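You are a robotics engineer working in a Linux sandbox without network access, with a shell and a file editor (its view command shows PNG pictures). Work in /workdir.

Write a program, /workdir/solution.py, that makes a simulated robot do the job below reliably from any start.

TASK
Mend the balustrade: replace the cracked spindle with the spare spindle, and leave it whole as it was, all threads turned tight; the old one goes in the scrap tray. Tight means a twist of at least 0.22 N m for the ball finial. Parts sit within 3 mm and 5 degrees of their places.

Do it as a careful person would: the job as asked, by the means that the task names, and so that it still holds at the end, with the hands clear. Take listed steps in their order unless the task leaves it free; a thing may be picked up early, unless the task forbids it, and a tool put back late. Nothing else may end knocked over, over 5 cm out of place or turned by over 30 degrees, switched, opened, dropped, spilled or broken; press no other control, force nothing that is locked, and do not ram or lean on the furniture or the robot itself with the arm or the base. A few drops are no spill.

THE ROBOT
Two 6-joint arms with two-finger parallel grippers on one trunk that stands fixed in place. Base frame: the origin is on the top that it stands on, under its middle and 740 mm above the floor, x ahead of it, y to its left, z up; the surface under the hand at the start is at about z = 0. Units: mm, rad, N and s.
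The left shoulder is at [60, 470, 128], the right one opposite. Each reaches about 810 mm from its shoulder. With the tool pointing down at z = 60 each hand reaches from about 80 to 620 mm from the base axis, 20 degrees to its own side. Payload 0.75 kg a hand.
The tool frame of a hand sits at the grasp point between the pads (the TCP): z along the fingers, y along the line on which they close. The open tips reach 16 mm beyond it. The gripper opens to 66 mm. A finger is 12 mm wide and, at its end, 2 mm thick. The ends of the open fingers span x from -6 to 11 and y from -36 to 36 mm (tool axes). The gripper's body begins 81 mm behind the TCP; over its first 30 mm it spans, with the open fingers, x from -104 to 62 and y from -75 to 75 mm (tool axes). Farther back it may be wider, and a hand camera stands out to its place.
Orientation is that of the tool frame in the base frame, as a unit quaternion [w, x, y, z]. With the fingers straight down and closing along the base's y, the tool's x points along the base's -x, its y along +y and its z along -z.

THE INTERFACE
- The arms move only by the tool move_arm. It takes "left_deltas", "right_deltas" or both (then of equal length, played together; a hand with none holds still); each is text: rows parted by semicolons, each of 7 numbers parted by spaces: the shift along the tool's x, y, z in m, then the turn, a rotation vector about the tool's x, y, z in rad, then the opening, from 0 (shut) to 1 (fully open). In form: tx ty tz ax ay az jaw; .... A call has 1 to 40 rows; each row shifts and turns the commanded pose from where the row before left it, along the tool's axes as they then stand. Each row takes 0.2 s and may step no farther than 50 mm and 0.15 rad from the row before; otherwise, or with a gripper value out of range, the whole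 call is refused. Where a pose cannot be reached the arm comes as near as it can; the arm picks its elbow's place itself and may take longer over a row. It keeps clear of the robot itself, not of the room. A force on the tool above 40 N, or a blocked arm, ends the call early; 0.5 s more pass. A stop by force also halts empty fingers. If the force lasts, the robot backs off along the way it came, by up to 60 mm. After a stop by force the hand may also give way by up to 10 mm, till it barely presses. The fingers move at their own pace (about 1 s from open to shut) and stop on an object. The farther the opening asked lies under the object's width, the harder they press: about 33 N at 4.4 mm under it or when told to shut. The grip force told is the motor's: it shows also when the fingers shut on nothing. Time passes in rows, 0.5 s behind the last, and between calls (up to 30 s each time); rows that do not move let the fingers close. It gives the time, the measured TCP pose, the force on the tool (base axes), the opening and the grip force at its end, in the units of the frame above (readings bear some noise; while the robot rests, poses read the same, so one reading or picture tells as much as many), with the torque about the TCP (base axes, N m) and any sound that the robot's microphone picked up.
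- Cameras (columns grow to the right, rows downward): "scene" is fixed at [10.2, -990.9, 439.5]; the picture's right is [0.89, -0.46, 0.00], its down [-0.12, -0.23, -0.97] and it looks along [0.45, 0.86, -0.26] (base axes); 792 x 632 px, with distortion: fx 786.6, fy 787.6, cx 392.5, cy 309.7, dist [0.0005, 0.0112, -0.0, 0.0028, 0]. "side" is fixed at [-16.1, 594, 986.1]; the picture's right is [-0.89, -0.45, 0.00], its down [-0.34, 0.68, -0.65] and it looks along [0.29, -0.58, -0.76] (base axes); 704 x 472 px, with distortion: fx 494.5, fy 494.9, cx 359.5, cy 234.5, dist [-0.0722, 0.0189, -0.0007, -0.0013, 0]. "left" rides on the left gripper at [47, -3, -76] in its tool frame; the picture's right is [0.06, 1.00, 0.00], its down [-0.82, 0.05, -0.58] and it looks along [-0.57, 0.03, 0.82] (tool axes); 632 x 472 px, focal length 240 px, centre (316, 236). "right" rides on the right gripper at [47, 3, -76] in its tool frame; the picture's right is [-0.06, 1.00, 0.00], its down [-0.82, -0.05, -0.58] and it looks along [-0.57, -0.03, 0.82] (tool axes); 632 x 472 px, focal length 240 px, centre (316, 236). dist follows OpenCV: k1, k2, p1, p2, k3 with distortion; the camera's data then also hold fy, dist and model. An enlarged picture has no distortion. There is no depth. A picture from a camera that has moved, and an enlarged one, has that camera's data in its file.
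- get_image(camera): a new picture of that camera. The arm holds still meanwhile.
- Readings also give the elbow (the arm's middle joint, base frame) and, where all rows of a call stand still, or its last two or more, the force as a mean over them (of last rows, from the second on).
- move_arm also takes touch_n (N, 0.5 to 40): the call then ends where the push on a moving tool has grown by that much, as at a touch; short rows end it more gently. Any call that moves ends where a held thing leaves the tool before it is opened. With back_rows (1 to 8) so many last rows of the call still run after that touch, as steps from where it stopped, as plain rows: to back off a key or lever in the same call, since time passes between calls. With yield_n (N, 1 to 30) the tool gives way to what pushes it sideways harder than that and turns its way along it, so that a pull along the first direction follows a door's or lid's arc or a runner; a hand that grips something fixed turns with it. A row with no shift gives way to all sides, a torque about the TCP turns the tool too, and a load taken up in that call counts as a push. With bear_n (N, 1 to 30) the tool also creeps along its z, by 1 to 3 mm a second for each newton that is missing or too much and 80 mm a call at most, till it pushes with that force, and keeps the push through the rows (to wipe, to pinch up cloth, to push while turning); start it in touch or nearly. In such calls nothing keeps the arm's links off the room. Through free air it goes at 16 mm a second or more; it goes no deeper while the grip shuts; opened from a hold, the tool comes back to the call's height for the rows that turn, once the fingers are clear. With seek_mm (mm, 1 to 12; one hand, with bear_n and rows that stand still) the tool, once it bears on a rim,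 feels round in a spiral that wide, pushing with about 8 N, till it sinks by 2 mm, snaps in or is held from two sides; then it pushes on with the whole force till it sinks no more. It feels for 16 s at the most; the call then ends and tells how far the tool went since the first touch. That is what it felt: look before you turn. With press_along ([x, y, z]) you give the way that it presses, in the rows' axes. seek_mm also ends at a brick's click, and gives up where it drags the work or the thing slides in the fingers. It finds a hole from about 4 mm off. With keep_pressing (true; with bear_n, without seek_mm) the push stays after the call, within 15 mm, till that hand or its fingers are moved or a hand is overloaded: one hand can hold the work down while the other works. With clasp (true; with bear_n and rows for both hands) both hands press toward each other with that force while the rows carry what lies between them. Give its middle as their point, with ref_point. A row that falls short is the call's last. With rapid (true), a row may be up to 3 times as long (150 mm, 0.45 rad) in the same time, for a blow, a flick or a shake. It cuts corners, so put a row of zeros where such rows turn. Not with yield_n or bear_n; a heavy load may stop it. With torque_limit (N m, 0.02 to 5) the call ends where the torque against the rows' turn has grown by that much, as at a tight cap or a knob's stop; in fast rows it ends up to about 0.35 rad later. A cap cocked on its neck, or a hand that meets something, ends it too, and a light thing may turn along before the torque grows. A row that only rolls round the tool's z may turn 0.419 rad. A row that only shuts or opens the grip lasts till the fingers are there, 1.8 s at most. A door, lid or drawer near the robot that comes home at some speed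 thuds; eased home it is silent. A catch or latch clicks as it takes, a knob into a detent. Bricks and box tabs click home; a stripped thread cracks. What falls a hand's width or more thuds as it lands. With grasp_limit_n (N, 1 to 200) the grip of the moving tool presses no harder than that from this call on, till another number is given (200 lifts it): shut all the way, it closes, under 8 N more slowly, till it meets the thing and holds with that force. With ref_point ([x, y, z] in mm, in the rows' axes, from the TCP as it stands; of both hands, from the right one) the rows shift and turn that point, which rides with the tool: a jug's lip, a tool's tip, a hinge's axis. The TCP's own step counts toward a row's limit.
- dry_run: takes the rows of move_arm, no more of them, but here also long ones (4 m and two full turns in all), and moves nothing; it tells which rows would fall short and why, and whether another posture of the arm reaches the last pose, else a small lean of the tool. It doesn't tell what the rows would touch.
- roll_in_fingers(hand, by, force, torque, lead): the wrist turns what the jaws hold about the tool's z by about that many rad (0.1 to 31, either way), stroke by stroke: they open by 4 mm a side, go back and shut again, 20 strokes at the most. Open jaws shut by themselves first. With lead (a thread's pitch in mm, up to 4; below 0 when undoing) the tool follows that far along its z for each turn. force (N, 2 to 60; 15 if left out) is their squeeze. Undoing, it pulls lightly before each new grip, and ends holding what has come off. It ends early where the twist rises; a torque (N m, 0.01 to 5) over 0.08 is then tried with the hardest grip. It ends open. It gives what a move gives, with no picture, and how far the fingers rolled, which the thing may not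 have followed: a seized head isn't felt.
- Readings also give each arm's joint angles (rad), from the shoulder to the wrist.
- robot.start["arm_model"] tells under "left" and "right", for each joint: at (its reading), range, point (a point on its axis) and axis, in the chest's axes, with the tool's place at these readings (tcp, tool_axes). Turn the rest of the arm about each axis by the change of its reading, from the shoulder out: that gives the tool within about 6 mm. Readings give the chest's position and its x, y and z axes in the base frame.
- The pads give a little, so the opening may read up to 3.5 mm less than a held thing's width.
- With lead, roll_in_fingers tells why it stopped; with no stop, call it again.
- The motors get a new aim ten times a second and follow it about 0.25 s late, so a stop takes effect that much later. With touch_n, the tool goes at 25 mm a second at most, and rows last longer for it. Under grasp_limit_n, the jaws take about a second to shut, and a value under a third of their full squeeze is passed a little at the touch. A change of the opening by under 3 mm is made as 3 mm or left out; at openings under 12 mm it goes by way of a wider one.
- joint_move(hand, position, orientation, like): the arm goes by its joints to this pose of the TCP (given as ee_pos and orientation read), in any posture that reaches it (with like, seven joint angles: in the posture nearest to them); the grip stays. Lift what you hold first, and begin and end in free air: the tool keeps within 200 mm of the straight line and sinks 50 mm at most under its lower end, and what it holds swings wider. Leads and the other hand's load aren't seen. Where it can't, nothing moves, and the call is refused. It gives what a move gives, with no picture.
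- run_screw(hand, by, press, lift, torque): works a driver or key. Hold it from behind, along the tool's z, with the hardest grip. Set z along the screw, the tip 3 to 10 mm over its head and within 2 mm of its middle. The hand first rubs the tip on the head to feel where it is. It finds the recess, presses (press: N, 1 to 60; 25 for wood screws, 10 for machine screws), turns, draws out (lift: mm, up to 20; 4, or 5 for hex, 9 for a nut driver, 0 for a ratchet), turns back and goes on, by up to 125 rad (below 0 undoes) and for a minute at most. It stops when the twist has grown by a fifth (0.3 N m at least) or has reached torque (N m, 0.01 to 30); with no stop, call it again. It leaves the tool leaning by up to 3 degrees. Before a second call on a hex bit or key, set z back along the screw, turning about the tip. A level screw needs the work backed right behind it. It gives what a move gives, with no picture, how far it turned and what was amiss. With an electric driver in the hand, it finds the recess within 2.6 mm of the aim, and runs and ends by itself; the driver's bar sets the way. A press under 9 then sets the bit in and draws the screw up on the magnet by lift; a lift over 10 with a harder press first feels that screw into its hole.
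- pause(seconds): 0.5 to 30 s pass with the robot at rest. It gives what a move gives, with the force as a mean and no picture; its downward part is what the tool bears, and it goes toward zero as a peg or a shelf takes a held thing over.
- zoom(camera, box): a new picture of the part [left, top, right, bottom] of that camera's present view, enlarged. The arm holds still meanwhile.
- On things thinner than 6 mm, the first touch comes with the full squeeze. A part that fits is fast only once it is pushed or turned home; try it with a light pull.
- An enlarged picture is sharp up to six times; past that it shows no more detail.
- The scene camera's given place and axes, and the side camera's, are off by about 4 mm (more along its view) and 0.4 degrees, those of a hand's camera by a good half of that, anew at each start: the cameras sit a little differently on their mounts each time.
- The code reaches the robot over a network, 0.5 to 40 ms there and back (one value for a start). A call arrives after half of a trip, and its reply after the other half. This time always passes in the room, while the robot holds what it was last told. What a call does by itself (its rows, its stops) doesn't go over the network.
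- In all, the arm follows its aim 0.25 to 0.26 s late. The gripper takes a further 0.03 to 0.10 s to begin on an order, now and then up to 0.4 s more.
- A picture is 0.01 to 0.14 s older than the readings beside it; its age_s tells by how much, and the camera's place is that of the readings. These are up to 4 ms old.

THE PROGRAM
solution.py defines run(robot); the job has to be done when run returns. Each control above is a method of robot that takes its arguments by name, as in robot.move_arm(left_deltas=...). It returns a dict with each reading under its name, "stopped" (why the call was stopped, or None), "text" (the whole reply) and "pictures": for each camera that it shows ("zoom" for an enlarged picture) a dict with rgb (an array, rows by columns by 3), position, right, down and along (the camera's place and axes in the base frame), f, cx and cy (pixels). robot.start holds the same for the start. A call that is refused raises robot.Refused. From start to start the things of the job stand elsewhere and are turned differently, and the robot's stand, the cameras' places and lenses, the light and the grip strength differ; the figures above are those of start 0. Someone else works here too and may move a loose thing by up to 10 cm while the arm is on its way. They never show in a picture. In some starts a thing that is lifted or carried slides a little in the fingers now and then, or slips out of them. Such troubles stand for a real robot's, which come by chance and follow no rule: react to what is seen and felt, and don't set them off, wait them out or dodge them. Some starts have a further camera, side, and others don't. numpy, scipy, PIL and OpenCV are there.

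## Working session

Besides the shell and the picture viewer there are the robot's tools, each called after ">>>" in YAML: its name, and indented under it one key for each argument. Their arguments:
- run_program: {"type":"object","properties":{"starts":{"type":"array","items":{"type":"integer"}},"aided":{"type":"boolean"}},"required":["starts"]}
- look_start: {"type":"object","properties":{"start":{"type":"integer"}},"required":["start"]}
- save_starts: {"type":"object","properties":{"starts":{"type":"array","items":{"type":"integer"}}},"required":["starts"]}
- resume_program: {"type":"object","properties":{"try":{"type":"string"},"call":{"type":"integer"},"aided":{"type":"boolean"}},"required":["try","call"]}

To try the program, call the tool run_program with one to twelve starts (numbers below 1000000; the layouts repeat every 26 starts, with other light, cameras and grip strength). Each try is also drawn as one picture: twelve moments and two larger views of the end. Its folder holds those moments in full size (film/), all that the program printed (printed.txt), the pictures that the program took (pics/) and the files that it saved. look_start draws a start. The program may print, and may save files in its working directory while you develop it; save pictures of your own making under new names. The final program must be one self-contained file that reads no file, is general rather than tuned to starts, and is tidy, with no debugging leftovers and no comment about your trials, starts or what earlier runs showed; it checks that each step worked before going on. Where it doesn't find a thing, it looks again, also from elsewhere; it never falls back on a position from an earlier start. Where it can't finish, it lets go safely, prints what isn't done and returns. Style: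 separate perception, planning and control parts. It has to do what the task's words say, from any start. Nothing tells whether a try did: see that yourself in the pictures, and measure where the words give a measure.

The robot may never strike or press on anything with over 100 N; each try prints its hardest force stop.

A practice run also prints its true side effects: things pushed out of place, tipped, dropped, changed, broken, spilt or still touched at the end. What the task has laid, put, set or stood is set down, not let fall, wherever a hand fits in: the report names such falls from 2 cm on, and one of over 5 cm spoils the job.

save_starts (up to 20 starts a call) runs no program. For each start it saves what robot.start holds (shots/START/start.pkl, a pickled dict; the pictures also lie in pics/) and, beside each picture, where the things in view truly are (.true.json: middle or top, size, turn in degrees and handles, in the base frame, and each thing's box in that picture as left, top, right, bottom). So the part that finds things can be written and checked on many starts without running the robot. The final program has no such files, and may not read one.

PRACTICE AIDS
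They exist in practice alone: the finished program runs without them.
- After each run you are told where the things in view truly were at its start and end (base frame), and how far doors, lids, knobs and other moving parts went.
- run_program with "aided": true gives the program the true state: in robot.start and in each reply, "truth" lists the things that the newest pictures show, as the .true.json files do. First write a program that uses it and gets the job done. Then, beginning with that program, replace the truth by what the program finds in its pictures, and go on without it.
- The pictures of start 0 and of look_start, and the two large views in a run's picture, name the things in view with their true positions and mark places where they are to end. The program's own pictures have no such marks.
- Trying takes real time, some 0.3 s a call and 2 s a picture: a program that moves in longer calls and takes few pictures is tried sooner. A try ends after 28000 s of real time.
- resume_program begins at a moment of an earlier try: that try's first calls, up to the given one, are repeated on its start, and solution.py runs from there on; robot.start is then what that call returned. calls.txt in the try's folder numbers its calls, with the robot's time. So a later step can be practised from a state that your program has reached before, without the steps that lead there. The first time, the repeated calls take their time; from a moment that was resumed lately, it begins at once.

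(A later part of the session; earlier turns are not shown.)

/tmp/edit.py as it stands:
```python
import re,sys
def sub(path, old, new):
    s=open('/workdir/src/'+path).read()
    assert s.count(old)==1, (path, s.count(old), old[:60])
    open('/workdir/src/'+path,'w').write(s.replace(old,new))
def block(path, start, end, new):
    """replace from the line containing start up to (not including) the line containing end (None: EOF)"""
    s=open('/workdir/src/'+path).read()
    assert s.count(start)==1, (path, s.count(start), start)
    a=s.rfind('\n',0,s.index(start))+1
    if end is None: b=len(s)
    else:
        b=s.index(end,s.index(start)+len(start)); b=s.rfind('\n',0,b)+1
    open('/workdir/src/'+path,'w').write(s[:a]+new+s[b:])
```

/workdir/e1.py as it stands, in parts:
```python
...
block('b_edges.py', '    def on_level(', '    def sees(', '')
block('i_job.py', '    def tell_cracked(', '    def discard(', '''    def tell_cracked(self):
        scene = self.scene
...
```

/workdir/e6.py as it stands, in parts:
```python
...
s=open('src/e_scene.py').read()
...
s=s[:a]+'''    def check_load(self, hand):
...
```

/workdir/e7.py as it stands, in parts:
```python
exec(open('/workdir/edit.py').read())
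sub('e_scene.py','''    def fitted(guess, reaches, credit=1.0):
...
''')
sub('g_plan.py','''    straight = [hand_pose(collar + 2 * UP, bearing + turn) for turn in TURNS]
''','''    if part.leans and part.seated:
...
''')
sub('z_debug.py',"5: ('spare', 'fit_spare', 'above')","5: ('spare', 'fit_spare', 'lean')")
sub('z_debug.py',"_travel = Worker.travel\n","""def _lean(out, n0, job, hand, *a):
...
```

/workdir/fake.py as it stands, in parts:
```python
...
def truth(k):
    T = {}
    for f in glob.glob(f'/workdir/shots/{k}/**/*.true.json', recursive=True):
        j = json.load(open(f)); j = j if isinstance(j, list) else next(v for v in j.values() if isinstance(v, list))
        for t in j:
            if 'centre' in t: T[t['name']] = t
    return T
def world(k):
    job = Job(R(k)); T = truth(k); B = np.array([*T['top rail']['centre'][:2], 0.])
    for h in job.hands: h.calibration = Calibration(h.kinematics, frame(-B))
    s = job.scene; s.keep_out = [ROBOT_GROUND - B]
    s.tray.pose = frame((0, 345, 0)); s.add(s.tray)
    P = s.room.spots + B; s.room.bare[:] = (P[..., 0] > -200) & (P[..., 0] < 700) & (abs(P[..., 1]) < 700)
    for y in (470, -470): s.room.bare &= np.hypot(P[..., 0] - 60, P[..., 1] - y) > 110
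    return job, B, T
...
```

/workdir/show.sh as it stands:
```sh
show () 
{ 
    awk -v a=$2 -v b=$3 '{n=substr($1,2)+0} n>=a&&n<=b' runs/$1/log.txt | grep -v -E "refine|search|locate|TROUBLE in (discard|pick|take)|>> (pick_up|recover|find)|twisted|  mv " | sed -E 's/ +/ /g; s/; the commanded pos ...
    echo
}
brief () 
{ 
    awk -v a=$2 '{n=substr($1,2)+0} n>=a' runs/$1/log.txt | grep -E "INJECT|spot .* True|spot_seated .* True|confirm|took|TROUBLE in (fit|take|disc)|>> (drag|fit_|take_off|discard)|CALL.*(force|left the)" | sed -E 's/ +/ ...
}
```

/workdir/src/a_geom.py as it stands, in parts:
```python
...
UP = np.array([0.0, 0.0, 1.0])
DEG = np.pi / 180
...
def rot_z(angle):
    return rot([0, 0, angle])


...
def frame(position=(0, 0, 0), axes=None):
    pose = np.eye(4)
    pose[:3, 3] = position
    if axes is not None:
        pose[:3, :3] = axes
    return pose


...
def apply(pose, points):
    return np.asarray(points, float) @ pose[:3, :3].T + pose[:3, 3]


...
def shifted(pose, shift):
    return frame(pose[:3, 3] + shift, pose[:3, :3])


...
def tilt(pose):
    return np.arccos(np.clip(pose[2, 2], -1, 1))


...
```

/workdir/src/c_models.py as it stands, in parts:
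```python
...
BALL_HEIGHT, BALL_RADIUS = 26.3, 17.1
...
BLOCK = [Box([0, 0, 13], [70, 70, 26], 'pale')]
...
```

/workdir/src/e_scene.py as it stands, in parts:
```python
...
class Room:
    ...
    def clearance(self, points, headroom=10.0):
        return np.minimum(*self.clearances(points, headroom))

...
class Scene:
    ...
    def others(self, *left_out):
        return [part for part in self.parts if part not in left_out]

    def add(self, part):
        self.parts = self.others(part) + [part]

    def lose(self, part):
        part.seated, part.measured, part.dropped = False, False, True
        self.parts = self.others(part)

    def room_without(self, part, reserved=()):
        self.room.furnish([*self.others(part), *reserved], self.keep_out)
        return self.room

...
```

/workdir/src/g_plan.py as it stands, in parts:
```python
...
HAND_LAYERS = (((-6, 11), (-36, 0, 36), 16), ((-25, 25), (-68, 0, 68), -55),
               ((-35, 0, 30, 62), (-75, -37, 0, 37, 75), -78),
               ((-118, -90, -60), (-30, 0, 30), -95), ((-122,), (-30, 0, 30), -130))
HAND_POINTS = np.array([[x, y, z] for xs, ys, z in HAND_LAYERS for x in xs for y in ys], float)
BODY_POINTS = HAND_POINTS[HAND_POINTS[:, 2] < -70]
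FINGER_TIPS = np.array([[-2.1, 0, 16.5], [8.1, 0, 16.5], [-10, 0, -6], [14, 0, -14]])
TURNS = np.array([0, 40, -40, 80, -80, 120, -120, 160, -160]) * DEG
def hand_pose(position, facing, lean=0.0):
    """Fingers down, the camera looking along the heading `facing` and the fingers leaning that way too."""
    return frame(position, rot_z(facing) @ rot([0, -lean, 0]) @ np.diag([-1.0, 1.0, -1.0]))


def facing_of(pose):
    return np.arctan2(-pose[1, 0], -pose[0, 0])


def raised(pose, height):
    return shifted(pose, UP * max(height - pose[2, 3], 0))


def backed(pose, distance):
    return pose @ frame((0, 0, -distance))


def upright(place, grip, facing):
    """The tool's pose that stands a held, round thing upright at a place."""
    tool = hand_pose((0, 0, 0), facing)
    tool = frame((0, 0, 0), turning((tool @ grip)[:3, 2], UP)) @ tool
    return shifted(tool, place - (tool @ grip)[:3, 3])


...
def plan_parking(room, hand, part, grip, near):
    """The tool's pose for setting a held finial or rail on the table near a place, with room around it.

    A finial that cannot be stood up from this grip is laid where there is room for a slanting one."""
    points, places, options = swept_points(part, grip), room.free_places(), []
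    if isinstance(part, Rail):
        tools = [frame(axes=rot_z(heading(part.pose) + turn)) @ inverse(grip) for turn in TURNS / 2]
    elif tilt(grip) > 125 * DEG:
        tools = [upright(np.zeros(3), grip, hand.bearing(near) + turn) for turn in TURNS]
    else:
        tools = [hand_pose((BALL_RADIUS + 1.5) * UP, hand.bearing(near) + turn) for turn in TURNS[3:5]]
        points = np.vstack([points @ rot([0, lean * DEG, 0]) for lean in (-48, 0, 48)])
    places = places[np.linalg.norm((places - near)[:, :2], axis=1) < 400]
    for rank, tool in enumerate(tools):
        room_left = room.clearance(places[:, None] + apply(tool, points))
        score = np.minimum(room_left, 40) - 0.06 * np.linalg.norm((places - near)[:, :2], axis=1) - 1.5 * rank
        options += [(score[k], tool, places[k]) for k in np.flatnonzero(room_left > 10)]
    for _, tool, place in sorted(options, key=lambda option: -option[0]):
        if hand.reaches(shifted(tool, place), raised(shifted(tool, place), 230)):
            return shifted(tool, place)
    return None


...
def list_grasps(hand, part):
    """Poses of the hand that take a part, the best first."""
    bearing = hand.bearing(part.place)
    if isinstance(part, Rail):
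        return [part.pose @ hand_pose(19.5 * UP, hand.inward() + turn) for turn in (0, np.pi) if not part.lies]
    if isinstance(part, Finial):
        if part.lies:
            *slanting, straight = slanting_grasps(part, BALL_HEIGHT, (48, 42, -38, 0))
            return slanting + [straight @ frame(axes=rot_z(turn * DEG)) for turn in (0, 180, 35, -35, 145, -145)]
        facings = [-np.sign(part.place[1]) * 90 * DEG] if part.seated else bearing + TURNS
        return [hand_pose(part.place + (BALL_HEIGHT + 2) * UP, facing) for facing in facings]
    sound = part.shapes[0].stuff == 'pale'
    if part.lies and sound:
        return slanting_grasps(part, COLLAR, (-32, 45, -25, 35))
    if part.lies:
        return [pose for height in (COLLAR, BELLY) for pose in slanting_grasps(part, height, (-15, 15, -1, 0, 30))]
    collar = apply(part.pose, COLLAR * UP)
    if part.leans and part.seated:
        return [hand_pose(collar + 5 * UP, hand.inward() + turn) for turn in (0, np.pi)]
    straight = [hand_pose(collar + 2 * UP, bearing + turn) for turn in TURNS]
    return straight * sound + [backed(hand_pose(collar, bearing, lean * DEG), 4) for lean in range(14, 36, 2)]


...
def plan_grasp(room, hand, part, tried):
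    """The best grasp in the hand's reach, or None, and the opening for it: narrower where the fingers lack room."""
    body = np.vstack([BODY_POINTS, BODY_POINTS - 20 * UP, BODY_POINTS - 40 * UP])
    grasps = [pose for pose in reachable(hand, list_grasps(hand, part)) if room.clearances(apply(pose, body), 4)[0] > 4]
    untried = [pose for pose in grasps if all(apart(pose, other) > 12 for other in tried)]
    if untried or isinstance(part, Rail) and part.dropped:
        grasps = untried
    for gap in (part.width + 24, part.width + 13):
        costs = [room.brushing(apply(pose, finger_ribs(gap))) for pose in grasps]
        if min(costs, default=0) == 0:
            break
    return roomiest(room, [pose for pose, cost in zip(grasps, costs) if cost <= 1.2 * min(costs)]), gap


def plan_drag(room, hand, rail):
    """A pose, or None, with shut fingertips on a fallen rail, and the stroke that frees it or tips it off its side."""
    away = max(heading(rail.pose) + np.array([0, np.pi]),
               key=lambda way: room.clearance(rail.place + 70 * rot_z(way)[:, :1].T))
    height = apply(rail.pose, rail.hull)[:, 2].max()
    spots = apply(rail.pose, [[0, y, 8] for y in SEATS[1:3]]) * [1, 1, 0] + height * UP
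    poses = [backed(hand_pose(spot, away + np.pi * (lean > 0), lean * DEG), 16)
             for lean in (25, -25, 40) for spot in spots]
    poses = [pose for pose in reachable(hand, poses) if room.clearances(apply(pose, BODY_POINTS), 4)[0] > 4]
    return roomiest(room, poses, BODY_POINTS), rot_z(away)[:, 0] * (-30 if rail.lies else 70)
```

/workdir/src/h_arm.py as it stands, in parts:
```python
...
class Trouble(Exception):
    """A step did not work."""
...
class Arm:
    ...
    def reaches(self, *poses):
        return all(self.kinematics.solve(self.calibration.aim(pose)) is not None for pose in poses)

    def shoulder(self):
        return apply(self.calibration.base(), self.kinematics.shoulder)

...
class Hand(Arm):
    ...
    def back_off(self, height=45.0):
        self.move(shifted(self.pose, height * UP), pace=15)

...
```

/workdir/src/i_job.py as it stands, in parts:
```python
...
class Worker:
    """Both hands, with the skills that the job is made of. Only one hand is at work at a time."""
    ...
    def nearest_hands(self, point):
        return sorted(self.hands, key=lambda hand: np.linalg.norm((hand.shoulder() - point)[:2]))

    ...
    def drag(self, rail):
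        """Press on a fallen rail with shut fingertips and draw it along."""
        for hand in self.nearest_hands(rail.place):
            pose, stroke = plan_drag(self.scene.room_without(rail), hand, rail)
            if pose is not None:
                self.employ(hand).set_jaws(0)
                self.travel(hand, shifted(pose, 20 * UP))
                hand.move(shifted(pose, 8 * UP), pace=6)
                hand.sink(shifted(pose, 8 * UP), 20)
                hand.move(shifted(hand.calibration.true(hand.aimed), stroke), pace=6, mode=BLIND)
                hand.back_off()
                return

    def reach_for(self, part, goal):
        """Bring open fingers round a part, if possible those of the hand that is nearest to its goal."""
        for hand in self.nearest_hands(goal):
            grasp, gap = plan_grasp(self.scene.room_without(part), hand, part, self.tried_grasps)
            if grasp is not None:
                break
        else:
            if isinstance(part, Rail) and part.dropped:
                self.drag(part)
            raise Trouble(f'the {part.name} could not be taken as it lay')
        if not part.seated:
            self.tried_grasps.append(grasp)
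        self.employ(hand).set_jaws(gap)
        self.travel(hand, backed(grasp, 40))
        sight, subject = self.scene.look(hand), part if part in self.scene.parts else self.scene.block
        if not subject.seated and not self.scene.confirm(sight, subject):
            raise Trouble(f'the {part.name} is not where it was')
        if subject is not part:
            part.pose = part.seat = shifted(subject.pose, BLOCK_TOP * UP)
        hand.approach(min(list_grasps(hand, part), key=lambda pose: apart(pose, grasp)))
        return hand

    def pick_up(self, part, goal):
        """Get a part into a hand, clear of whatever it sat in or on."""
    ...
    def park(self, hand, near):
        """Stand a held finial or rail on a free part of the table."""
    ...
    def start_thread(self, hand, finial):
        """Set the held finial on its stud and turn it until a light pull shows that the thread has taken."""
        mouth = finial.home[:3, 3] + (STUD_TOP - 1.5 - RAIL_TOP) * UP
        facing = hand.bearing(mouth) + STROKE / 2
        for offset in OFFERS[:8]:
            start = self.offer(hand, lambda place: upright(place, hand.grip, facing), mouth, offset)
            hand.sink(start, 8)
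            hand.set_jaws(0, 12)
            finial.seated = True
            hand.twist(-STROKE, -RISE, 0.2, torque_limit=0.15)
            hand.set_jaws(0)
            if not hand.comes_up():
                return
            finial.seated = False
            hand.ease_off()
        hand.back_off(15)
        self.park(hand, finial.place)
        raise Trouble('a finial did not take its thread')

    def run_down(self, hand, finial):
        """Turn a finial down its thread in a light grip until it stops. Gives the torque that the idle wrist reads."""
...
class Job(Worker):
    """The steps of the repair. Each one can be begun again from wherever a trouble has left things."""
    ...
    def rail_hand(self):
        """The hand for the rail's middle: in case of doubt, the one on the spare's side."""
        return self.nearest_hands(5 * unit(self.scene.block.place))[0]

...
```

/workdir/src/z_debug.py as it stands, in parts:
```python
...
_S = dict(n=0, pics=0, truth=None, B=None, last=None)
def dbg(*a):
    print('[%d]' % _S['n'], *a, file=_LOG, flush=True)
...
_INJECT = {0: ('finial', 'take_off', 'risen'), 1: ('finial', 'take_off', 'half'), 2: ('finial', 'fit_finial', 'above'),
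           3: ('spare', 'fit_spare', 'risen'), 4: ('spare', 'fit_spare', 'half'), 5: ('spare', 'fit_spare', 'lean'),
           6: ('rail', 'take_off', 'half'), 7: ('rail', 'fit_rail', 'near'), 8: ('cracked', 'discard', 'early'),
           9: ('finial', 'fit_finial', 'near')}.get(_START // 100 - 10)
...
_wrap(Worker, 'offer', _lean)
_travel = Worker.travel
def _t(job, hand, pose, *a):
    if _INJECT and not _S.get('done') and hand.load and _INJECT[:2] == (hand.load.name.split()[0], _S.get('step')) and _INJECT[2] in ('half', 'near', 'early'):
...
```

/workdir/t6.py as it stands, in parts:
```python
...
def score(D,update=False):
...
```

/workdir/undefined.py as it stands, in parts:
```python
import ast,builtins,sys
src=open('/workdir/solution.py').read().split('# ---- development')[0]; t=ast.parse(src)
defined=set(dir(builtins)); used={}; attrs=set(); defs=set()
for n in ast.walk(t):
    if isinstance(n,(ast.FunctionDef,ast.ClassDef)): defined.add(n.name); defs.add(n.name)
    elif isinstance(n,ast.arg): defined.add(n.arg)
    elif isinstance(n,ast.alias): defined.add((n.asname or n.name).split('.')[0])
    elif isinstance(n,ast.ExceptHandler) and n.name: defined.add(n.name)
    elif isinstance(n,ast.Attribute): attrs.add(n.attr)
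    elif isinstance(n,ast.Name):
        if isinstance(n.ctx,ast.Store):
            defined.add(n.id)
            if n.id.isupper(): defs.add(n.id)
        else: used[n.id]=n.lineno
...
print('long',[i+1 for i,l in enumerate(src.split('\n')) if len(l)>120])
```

View /tmp/m.png

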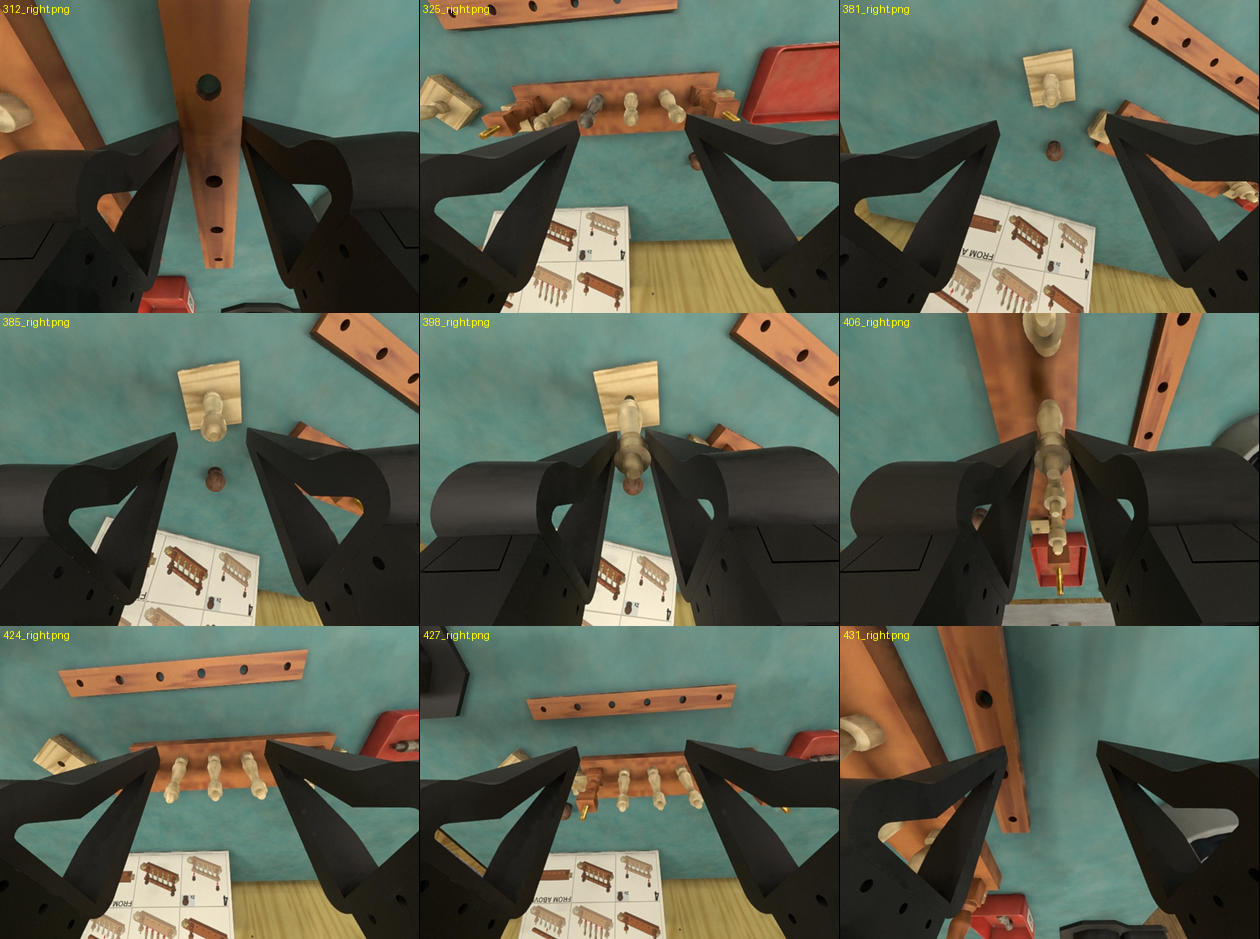

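```bash
cd /workdir && cat fake.py; ls shots | head -40 | tr '\n' ' '
```

```text
import glob, pickle
exec(''.join(open(f).read() for f in sorted(glob.glob('/workdir/src/[a-y]_*.py'))))
np.set_printoptions(linewidth=200, suppress=True, precision=1)
import json
class R:
    def __init__(s, k): s.start = pickle.load(open(f'/workdir/shots/{k}/start.pkl', 'rb'))
def truth(k):
    T = {}
    for f in glob.glob(f'/workdir/shots/{k}/**/*.true.json', recursive=True):
        j = json.load(open(f)); j = j if isinstance(j, list) else next(v for v in j.values() if isinstance(v, list))
        for t in j:
            if 'centre' in t: T[t['name']] = t
    return T
def world(k):
    job = Job(R(k)); T = truth(k); B = np.array([*T['top rail']['centre'][:2], 0.])
    for h in job.hands: h.calibration = Calibration(h.kinematics, frame(-B))
    s = job.scene; s.keep_out = [ROBOT_GROUND - B]
    s.tray.pose = frame((0, 345, 0)); s.add(s.tray)
    P = s.room.spots + B; s.room.bare[:] = (P[..., 0] > -200) & (P[..., 0] < 700) & (abs(P[..., 1]) < 700)
    for y in (470, -470): s.room.bare &= np.hypot(P[..., 0] - 60, P[..., 1] - y) > 110
    return job, B, T
def put(hand, pose): hand.reading = hand.aimed = hand.calibration.aim(pose)
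def hp(P): return '%s face %.0f tilt %.0f' % (P[:3, 3], facing_of(P) / DEG, np.arccos(min(1, -P[2, 2])) / DEG)
0 1 10 11 12 13 14 15 16 17 18 19 2 20 21 22 23 24 25 26 27 28 29 3 30 31 32 33 34 35 36 37 38 39 4 5 6 7 8 9 
```

```bash
cd /workdir && cat > t_map.py <<'EOF'
exec(open('/workdir/fake.py').read())
import sys
seen={}
for k in range(26):
    B=tuple(truth(k)['top rail']['centre'][:2]); seen.setdefault(B,k)
print(seen)
def grasp(job,part,goal):
    room=job.scene.room_without(part)
    for hand in job.nearest_hands(goal):
        g,gap=plan_grasp(room,hand,part,[])
        if g is not None: return hand,g,room
    return None,None,room
for B in [b for b in seen if b[1]==-100 or b==(285,0)]:
    job,B,T=world(seen[B]); s=job.scene; s.block.pose=frame((20,-300,0)); s.block.shapes=BLOCK; s.add(s.block)
    for p in (s.rail,*s.finials): p.seated=False; s.parts=s.others(p)
    print('layout',B)
    xs=(-230,-200,-160,-120,-100,-85,-70,-55,95,110,130,170,230,260)
    print('rail x ',*['%4d'%x for x in xs])
    for y in (-150,-50,50,150):
        row=[]
        for x in xs:
            s.rail.pose=frame((x,y,0)); h,g,room=grasp(job,s.rail,job.rail_hand().shoulder())
            if g is None: row.append('drag' if any(plan_drag(room,h,s.rail)[0] is not None for h in job.hands) else 'NONE')
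            else: row.append('%s%3d'%(h.side[0],min(99,room.clearance(apply(g,HAND_POINTS),4))))
        print('y %4d '%y,*row)
    s.rail.pose=s.rail.home; s.rail.seated=True; s.add(s.rail); f=s.finials[0]
    xs=(-150,-100,-85,-70,-55,90,105,130,200,270)
    print('finial ',*['%4d'%x for x in xs])
    for y in (-190,-145,-60,0,145):
        row=[]
        for x in xs:
            f.pose=frame((x,y,0)); h,g,room=grasp(job,f,f.home[:3,3])
            row.append('NONE' if g is None else '%s%3d'%(h.side[0].upper() if g[2,2]>-.99 else h.side[0],min(99,room.clearance(apply(g,BODY_POINTS),4))))
        print('y %4d '%y,*row)
EOF
time python3 t_map.py
```

```text
{(285.0, -100.0): 0, (235.0, -100.0): 1, (285.0, 0.0): 3, (285.0, -50.0): 4, (235.0, -50.0): 6, (135.0, -100.0): 13, (235.0, 0.0): 24}
layout [ 285. -100.    0.]
rail x  -230 -200 -160 -120 -100  -85  -70  -55   95  110  130  170  230  260
y -150  r 45 r 45 r 45 r 30 r 10 drag drag r  0 r  0 r  0 r 20 r 60 r 99 r 85
y  -50  r  0 r 10 r 50 r 30 r 10 drag drag r  0 r  0 r  0 r 20 r 60 r 99 drag
y   50  r  0 r  0 r  5 r 30 r 10 drag drag r  0 r  0 r  0 r 20 r 60 NONE drag
y  150  r  0 r  0 r  5 r 30 r 10 drag drag r  0 l  0 l  0 l 20 l 60 NONE drag
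finial  -150 -100  -85  -70  -55   90  105  130  200  270
y -190  r 17 r 20 r  0 NONE NONE r 14 r 26 r 51 r 95 r 65
y -145  r 50 r 20 r  5 NONE NONE r 10 r 21 r 45 r 95 r 70
y  -60  r 50 r 10 NONE NONE NONE r  5 r 20 r 50 r 90 NONE
y    0  r 31 r  5 NONE NONE NONE NONE r 15 r 45 r 85 NONE
y  145  r 15 r 10 NONE NONE NONE NONE l 10 l 40 NONE NONE
layout [ 235. -100.    0.]
rail x  -230 -200 -160 -120 -100  -85  -70  -55   95  110  130  170  230  260
y -150  r 45 r 45 r 45 r 30 r 10 drag drag r  0 r  0 r  0 r 20 r 60 r 99 r 99
y  -50  r 45 r  0 r  0 r 30 r 10 drag drag r  0 r  0 r  0 r 20 r 60 r 99 r 99
y   50  r  0 r  0 r  0 r  0 r 10 drag drag r  0 r  0 r  0 r 20 r 60 NONE NONE
y  150  r  0 r  0 r  0 r  0 r 10 drag drag r  0 l  0 l  0 l 20 l 60 NONE NONE
finial  -150 -100  -85  -70  -55   90  105  130  200  270
y -190  r  5 r 10 r 10 r  0 NONE r 15 r 28 r 51 r 95 r 80
y -145  r 50 r 15 r  5 NONE NONE r 10 r 25 r 50 r 90 r 80
y  -60  r 42 r  5 NONE NONE NONE NONE r 15 r 45 r 85 r 85
y    0  r 10 r  5 NONE NONE NONE NONE r 10 r 40 r 85 NONE
y  145  r  0 r  5 NONE NONE NONE NONE l 15 l 35 l 85 NONE
layout [285.   0.   0.]
rail x  -230 -200 -160 -120 -100  -85  -70  -55   95  110  130  170  230  260
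y -150  r  0 r 10 r 50 r 30 r 10 drag drag r  0 r  0 r  0 r 20 r 60 r 99 drag
y  -50  r  0 r  0 r  5 r 30 r 10 drag drag r  0 r  0 r  0 r 20 r 60 NONE drag
y   50  r  0 r  0 r  5 r 30 r 10 drag drag r  0 l  0 l  0 l 20 l 60 NONE drag
y  150  l  0 l 10 l 50 l 30 l 10 drag drag l  0 l  0 l  0 l 20 l 60 l 99 drag
finial  -150 -100  -85  -70  -55   90  105  130  200  270
y -190  r 51 r 24 r 10 r  5 NONE r 15 r 25 r 50 r 90 r 70
y -145  r 50 r 15 r  5 NONE NONE r  5 r 20 r 45 r 90 NONE
y  -60  r 15 r  5 NONE NONE NONE NONE r 10 r 40 NONE NONE
y    0  r 15 r  5 NONE NONE NONE NONE r 10 NONE NONE NONE
y  145  l 48 l 15 l  5 NONE NONE l  5 l 20 l 45 l 90 NONE
layout [ 135. -100.    0.]
rail x  -230 -200 -160 -120 -100  -85  -70  -55   95  110  130  170  230  260
y -150  r 30 r 52 r 45 r 30 r 10 drag drag r  0 r  0 r  0 r 20 r 60 r 99 r 99
y  -50  r 30 r 45 r 45 r  0 r  0 drag drag r  0 r  0 r  0 r 20 r 60 r 99 r 99
y   50  r  0 r  0 r  0 r  0 r  0 drag drag r  0 r  0 r  0 r 20 r 60 r 99 r 99
y  150  r  0 r  0 r  0 r  0 r  0 drag drag r  0 r  0 r  0 r 20 r 60 l 99 l 99
finial  -150 -100  -85  -70  -55   90  105  130  200  270
y -190  r 21 r  5 r  0 NONE NONE r 20 r 20 r 50 r 90 r 99
y -145  r 42 r 15 NONE NONE NONE NONE r 10 r 40 r 85 r 99
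y  -60  r 40 r 15 NONE NONE NONE NONE r  5 r 30 r 85 r 99
y    0  r  0 r  0 NONE NONE NONE NONE r  5 r 30 r 85 r 99
y  145  r  0 r  0 r  0 NONE NONE l  5 r 15 r 35 l 85 l 99
real	0m27.305s
user	0m27.150s
sys	0m0.148s
```

```bash
cd /workdir && cat > e8.py <<'EOF'
exec(open('/workdir/edit.py').read())
sub('g_plan.py','''BODY_POINTS = HAND_POINTS[HAND_POINTS[:, 2] < -70]
''','''BODY_POINTS = np.array([[x, y, z] for xs, ys, z in HAND_LAYERS[2:]
                        for x in np.linspace(xs[0], xs[-1], 7) for y in np.linspace(ys[0], ys[-1], 11)])
''')
sub('g_plan.py','''        facings = [-np.sign(part.place[1]) * 90 * DEG] if part.seated else bearing + TURNS
        return [hand_pose(part.place + (BALL_HEIGHT + 2) * UP, facing) for facing in facings]
''','''        ball = part.place + BALL_HEIGHT * UP
        if part.seated:
            return [backed(hand_pose(ball, -np.sign(part.place[1]) * 90 * DEG), 2)]
        return [backed(hand_pose(ball, bearing + turn, lean * DEG), 2) for lean in (0, 30, -35) for turn in TURNS]
''')
sub('g_plan.py','''    untried = [pose for pose in grasps if''','''    if isinstance(part, Finial) and not part.lies:
        grasps = [pose for pose in grasps if tilt(pose) > 175 * DEG] or grasps
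    untried = [pose for pose in grasps if''')
sub('g_plan.py','''    """The tool's pose for setting a held finial or rail on the table near a place, with room around it.
''','''    """The tool's pose for setting a held finial or rail on the table near a place, with room to take it from above.
''')
sub('g_plan.py','''        room_left = room.clearance(places[:, None] + apply(tool, points))
''','''        plumb = hand_pose(tool[:3, 3], facing_of(tool))
        room_left = room.clearance(places[:, None] + np.vstack([apply(tool, points), apply(plumb, HAND_POINTS)]))
''')
sub('g_plan.py','''        options += [(score[k], tool, places[k]) for k in np.flatnonzero(room_left > 10)]
    for _, tool, place in sorted(options, key=lambda option: -option[0]):
        if hand.reaches(shifted(tool, place), raised(shifted(tool, place), 230)):
            return shifted(tool, place)
''','''        options += [(score[k], places[k], tool, plumb) for k in np.flatnonzero(room_left > 10)]
    for _, place, tool, plumb in sorted(options, key=lambda option: -option[0]):
        if hand.reaches(*(raised(shifted(pose, place), height) for height in (230, 0) for pose in (plumb, tool))):
            return shifted(tool, place)
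''')
sub('g_plan.py','with shut fingertips on a fallen rail, and','with shut fingertips on a loose rail, and')
sub('i_job.py','''        """Press on a fallen rail with shut fingertips and draw it along."""''','''        """Press on a rail that cannot be grasped where it lies, and draw it along with shut fingertips."""''')
sub('i_job.py','''                hand.back_off()
                return

    def reach_for''','''                self.scene.lose(rail)
                hand.back_off()
                return

    def reach_for''')
sub('i_job.py','if isinstance(part, Rail) and part.dropped:','if isinstance(part, Rail) and not part.seated:')
sub('i_job.py','''                break
            self.park(hand, finial.place)
        else:
            raise Trouble('a finial could not be stood up')''','''                break
            self.park(hand, finial.place)
        else:
            raise Trouble('a finial could not be stood up')''')
# dev: 15xx puts a finial right beside the balustrade
sub('z_debug.py',"5: ('spare', 'fit_spare', 'lean')","5: ('finial', 'fit_finial', 'beside')")
sub('z_debug.py',"_travel = Worker.travel\n","""_fit_finial = Job.fit_finial
def _beside(job, finial):
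    global list_grasps, plan_parking
    if _INJECT and _INJECT[2] == 'beside' and not _S.get('done'):
        _S['done'] = True; lg, pp = list_grasps, plan_parking
        list_grasps = lambda hand, part: [p for p in lg(hand, part) if 0.4 < (p[:3, 2] @ rot_z(facing_of(p))[:, 0]) * (1 if _START % 2 else -1)]
        hand = job.pick_up(finial, finial.home[:3, 3]); list_grasps = lg
        plan_parking = lambda room, hand, part, grip, near: upright(np.array([-60, finial.home[1, 3] * 0.6, 0]), grip, 0 if _START % 2 else np.pi)
        if not hand.reaches(plan_parking(0, 0, 0, hand.grip, 0)): dbg('INJECT out of reach')
        job.park(hand, finial.place); plan_parking = pp; finial.dropped = False; dbg('INJECT beside')
    return _fit_finial(job, finial)
Job.fit_finial = _beside
_travel = Worker.travel
""")
EOF
python3 e8.py && ./build.sh && python3 undefined.py; sed -n '/^def tilt/,/^def /p' src/a_geom.py | head -5; time python3 t_map.py | head -26
```

```text
2261 solution.py
undefined {}
unused []
long []
def tilt(pose):
    return np.arccos(np.clip(pose[2, 2], -1, 1))


def wrapped(angle, period=2 * np.pi):
{(285.0, -100.0): 0, (235.0, -100.0): 1, (285.0, 0.0): 3, (285.0, -50.0): 4, (235.0, -50.0): 6, (135.0, -100.0): 13, (235.0, 0.0): 24}
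layout [ 285. -100.    0.]
rail x  -230 -200 -160 -120 -100  -85  -70  -55   95  110  130  170  230  260
y -150  r 45 r 45 r 45 r 30 r 10 drag drag drag r  0 r  0 r 20 r 60 r 99 r 85
y  -50  r  0 r 10 r 50 r 30 r 10 drag drag drag r  0 r  0 r 20 r 60 r 99 drag
y   50  r  0 r  0 r  5 r 30 r 10 drag drag drag r  0 r  0 r 20 r 60 NONE drag
y  150  r  0 r  0 r  5 r 30 r 10 drag drag drag l  0 l  0 l 20 l 60 NONE drag
finial  -150 -100  -85  -70  -55   90  105  130  200  270
y -190  r 17 r 20 r  0 R 24 R 21 r 14 r 26 r 51 r 95 r 65
y -145  r 50 r 20 r  5 R 40 R 10 r 10 r 24 r 45 r 95 r 70
y  -60  r 50 r 10 R 40 R 45 R 10 r  5 r 20 r 50 r 90 R 90
y    0  r 28 r  5 R 40 R 25 R 10 R 45 r 15 r 45 r 85 R 90
y  145  r 15 r 10 R 45 R 30 R 15 R  5 R 20 R 40 R 65 L 90
layout [ 235. -100.    0.]
rail x  -230 -200 -160 -120 -100  -85  -70  -55   95  110  130  170  230  260
y -150  r 45 r 45 r 45 r 30 r 10 drag drag drag r  0 r  0 r 20 r 60 r 99 r 99
y  -50  r 45 r  0 r  0 r 30 r 10 drag drag drag r  0 r  0 r 20 r 60 r 99 r 99
y   50  r  0 r  0 r  0 r  0 r 10 drag drag drag r  0 r  0 r 20 r 60 NONE NONE
y  150  r  0 r  0 r  0 r  0 r 10 drag drag drag l  0 l  0 l 20 l 60 NONE NONE
finial  -150 -100  -85  -70  -55   90  105  130  200  270
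y -190  r  5 r 10 r 10 R 15 R  0 r 10 r 28 r 51 r 95 r 80
y -145  r 50 r 15 R 40 R 25 R 10 r 10 r 25 r 50 r 90 r 80
y  -60  r 42 r  5 R 37 R 30 R 10 R 45 r 15 r 45 r 85 r 85
y    0  r 10 r  5 R 30 R 30 R 15 R 50 r 10 r 40 r 85 R 99
y  145  r  0 r  5 R 10 R 20 R 15 R 35 R 50 R 40 R 65 R 99
layout [285.   0.   0.]
real	0m43.870s
user	0m43.946s
sys	0m0.124s
```

>>> run_program:
  starts: [4016,1561,1562]
  aided: true

```text
start 4016: the program ran to its end; ended at 1257 s after 700 calls; force stops 0; side effects: none; picture: runs/029_start4016/film.png
truly, at the start (base frame, mm): spindle middle [285.0, 37.0, 71.0], turned -90.0 degrees; spindle middle [285.0, -21.0, 71.0], turned -90.0 degrees; spare spindle middle [278.0, -359.0, 75.0], turned -57.0 degrees; spindle middle [285.0, -137.0, 71.0], turned -90.0 degrees; top rail middle [285.0, -50.0, 130.0], turned -90.0 degrees; ball finial middle [285.0, 95.0, 159.0], turned -90.0 degrees; ball finial middle [285.0, -195.0, 159.0], turned -90.0 degrees; cracked spindle middle [285.0, -79.0, 71.0], turned -90.0 degrees; gallery scrap top [285.0, 295.0, 4.0], turned -90.0 degrees; drilled block middle [278.0, -359.0, 13.0], turned -57.0 degrees; scrap tray middle [285.0, 295.0, 18.0], turned -90.0 degrees
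truly, at the end (base frame, mm): spindle middle [285.0, 37.0, 71.0], turned -90.0 degrees; spindle middle [285.0, -21.0, 71.0], turned -90.0 degrees; spare spindle middle [285.0, -79.0, 71.0], turned 7.0 degrees; spindle middle [285.0, -137.0, 71.0], turned -90.0 degrees; top rail middle [285.0, -50.0, 130.0], turned -90.0 degrees; ball finial middle [285.0, 95.0, 160.0], turned 98.0 degrees; ball finial middle [285.0, -195.0, 160.0], turned 142.0 degrees; cracked spindle middle [284.0, 299.0, 14.0], turned -3.0 degrees; gallery scrap top [285.0, 294.0, 4.0], turned -90.0 degrees; drilled block middle [279.0, -359.0, 13.0], turned -57.0 degrees; scrap tray middle [285.0, 294.0, 18.0], turned -90.0 degrees

start 1561: the program ran to its end; ended at 1317 s after 768 calls; force stops 0; side effects: none; picture: runs/029_start1561/film.png
truly, at the start (base frame, mm): spindle middle [235.0, -13.0, 71.0], turned -90.0 degrees; spindle middle [235.0, -71.0, 71.0], turned -90.0 degrees; spare spindle middle [266.0, -418.0, 75.0], turned -51.0 degrees; spindle middle [235.0, -187.0, 71.0], turned -90.0 degrees; top rail middle [235.0, -100.0, 130.0], turned -90.0 degrees; ball finial middle [235.0, 45.0, 159.0], turned -90.0 degrees; ball finial middle [235.0, -245.0, 159.0], turned -90.0 degrees; cracked spindle middle [235.0, -129.0, 71.0], turned -90.0 degrees; gallery scrap top [235.0, 245.0, 4.0], turned -90.0 degrees; drilled block middle [266.0, -418.0, 13.0], turned -51.0 degrees; scrap tray middle [235.0, 245.0, 18.0], turned -90.0 degrees; leaflet middle [599.0, -423.0, 133.0], turned -94.0 degrees
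truly, at the end (base frame, mm): spindle middle [235.0, -13.0, 71.0], turned -90.0 degrees; spindle middle [235.0, -71.0, 71.0], turned -90.0 degrees; spare spindle middle [235.0, -129.0, 71.0], turned 22.0 degrees; spindle middle [235.0, -187.0, 71.0], turned -90.0 degrees; top rail middle [235.0, -101.0, 130.0], turned -90.0 degrees; ball finial middle [235.0, 45.0, 159.0], turned 13.0 degrees; ball finial middle [235.0, -245.0, 159.0], turned -7.0 degrees; cracked spindle middle [236.0, 250.0, 14.0], turned -3.0 degrees; drilled block middle [266.0, -418.0, 13.0], turned -51.0 degrees; scrap tray middle [235.0, 244.0, 18.0], turned -90.0 degrees; leaflet middle [599.0, -423.0, 133.0], turned -94.0 degrees

start 1562: the program ran to its end; ended at 1321 s after 763 calls; force stops 0; side effects: none; picture: runs/029_start1562/film.png
truly, at the start (base frame, mm): spindle middle [285.0, -13.0, 71.0], turned -90.0 degrees; spindle middle [285.0, -71.0, 71.0], turned -90.0 degrees; spare spindle middle [321.0, -404.0, 75.0], turned -120.0 degrees; spindle middle [285.0, -187.0, 71.0], turned -90.0 degrees; top rail middle [285.0, -100.0, 130.0], turned -90.0 degrees; ball finial middle [285.0, 45.0, 159.0], turned -90.0 degrees; ball finial middle [285.0, -245.0, 159.0], turned -90.0 degrees; cracked spindle middle [285.0, -129.0, 71.0], turned -90.0 degrees; gallery scrap top [285.0, 245.0, 4.0], turned -90.0 degrees; drilled block middle [321.0, -404.0, 13.0], turned -120.0 degrees; scrap tray middle [285.0, 245.0, 18.0], turned -90.0 degrees; leaflet middle [527.0, -413.0, 133.0], turned -87.0 degrees
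truly, at the end (base frame, mm): spindle middle [285.0, -13.0, 71.0], turned -90.0 degrees; spindle middle [285.0, -71.0, 71.0], turned -90.0 degrees; spare spindle middle [285.0, -130.0, 71.0], turned -44.0 degrees; spindle middle [285.0, -187.0, 71.0], turned -90.0 degrees; top rail middle [285.0, -100.0, 130.0], turned -90.0 degrees; ball finial middle [285.0, 45.0, 159.0], turned 80.0 degrees; ball finial middle [285.0, -245.0, 160.0], turned -108.0 degrees; cracked spindle middle [284.0, 249.0, 14.0], turned -2.0 degrees; gallery scrap top [285.0, 245.0, 4.0], turned -90.0 degrees; drilled block middle [321.0, -404.0, 13.0], turned -120.0 degrees; scrap tray middle [285.0, 245.0, 18.0], turned -90.0 degrees; leaflet middle [527.0, -413.0, 133.0], turned -87.0 degrees
```

```bash
cd /workdir && . ./show.sh; n=$(grep ">> fit_rail" runs/029_start4016/log.txt | head -1 | sed -E 's/^\[([0-9]+)\].*/\1/'); brief 029_start4016 $n 14; for r in 029_start1561 029_start1562; do echo $r; n=$(grep INJECT runs/$r/log.txt | head -1 | sed -E 's/^\[([0-9]+)\].*/\1/'); show $r $((n-30)) $((n+70)) 150 | grep -E "INJECT|TROUBLE|took|spot .*True|>> (park|start_thr)|CALL" | head -14; done
```

```text
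[372] spot_seated spare spindle True [ -0. -29.2 23.3] rv[0. 0. 0.] tilt 0 mid [ -0. -29.2 72.3] spare spindle [ 0. -29. 71.] yaw 7.0 tilt 0
[372] >> fit_rail
[375] spot rail True [-126.6 -68.3 0. ] rv[0. 0. 0.3] tilt 0 mid [-126.6 -68.3 8. ] top rail [-127. -69. 8.] yaw -90.0 tilt 0
[379] confirm rail False [-126.6 -68.3 0. ] rv[0. 0. 0.3] tilt 0 mid [-126.6 -68.3 8. ] top rail [-69. -38. 8.] yaw -90.0 tilt 0
[379] TROUBLE in fit_rail the rail is not where it was
[381] >> fit_rail
[384] spot rail True [-68.5 -38.2 0. ] rv[0. 0. 0.5] tilt 0 mid [-68.5 -38.2 8. ] top rail [-69. -38. 8.] yaw -90.0 tilt 0
[384] >> drag rail
[397] TROUBLE in fit_rail the rail could not be taken as it lay
[399] >> fit_rail
[405] spot rail True [-134. -38.1 0. ] rv[ 0. 0. -1.3] tilt 0 mid [-134. -38.1 8. ] top rail [-134. -38. 8.] yaw -91.0 tilt 0
[409] confirm rail True [-133.9 -38.3 0.6] rv[-0.1 0. -1.3] tilt 0 mid [-133.9 -38.2 8.6] top rail [-134. -38. 8.] yaw -91.0 tilt 0
[415] took rail gap 31.1 grip [-1.3 -0.2 17.9] rv[-127.1 127.3 0.3] [1. 0.9 1.3 0.7 0.8 0.7]
[453] spot_seated rail True [ -0.4 -0.3 121.4] rv[ 0. -0.2 0. ] tilt 0 mid [ -0.5 -0.3 129.4] top rail [ 0. 0. 130.] yaw -90.0 tilt 0
029_start1561
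[449] took finial gap 32.3 grip [17.1 -1.2 24.7] rv[ 105.9 -113.2 -29.2] [0.6 1.1 1. 0.6 1.2 0.8]
[455] >> park right
[470] INJECT beside
[474] spot finial True [-57.9 -87.1 0. ] rv[0. 0. 0.] tilt 0 mid [-57.9 -87.1 21.7] ball finial [-57. -86. 22.] yaw -100.0 tilt 0
[484] took finial gap 32.6 grip [13.8 -0.2 23.6] rv[ -14.9 -149.1 3.9] [0.6 1.1 1.1 0.7 1. 0.7]
[490] >> park right
[509] spot finial True [-146. -85.6 1.4] rv[-0. 0. -0.] tilt 0 mid [-146. -85.6 23.1] ball finial [-146. -85. 22.] yaw -21.0 tilt 0
[520] took finial gap 32.6 grip [-0.9 0.2 28.3] rv[178.3 -24. -1.3] [0.6 1.2 1. 0.7 0.8 0.9]
[529] >> start_thread right
029_start1562
[443] took finial gap 32.0 grip [-15.5 0.9 23.2] rv[-72.7 128.7 -23. ] [0.9 1.4 1.1 1. 0.9 0.6]
[449] >> park right
[466] INJECT beside
[470] spot finial True [-59. -86.6 0. ] rv[0. 0. 0.] tilt 0 mid [-59. -86.6 21.7] ball finial [-59. -86. 22.] yaw 108.0 tilt 0
[480] took finial gap 32.8 grip [14. -0.5 24.5] rv[ 25.7 -147.9 -7. ] [1.1 1.6 1.1 1. 0.9 0.9]
[486] >> park right
[507] spot finial True [-146.4 -86.6 0.9] rv[-0. 0. -0.] tilt 0 mid [-146.4 -86.6 22.6] ball finial [-146. -86. 22.] yaw 147.0 tilt 0
[517] took finial gap 32.2 grip [ 0. -0.4 27.6] rv[ 108.2 -142.3 -1.4] [0.7 1.3 1.3 1. 0.8 1. ]
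[527] >> start_thread right
```

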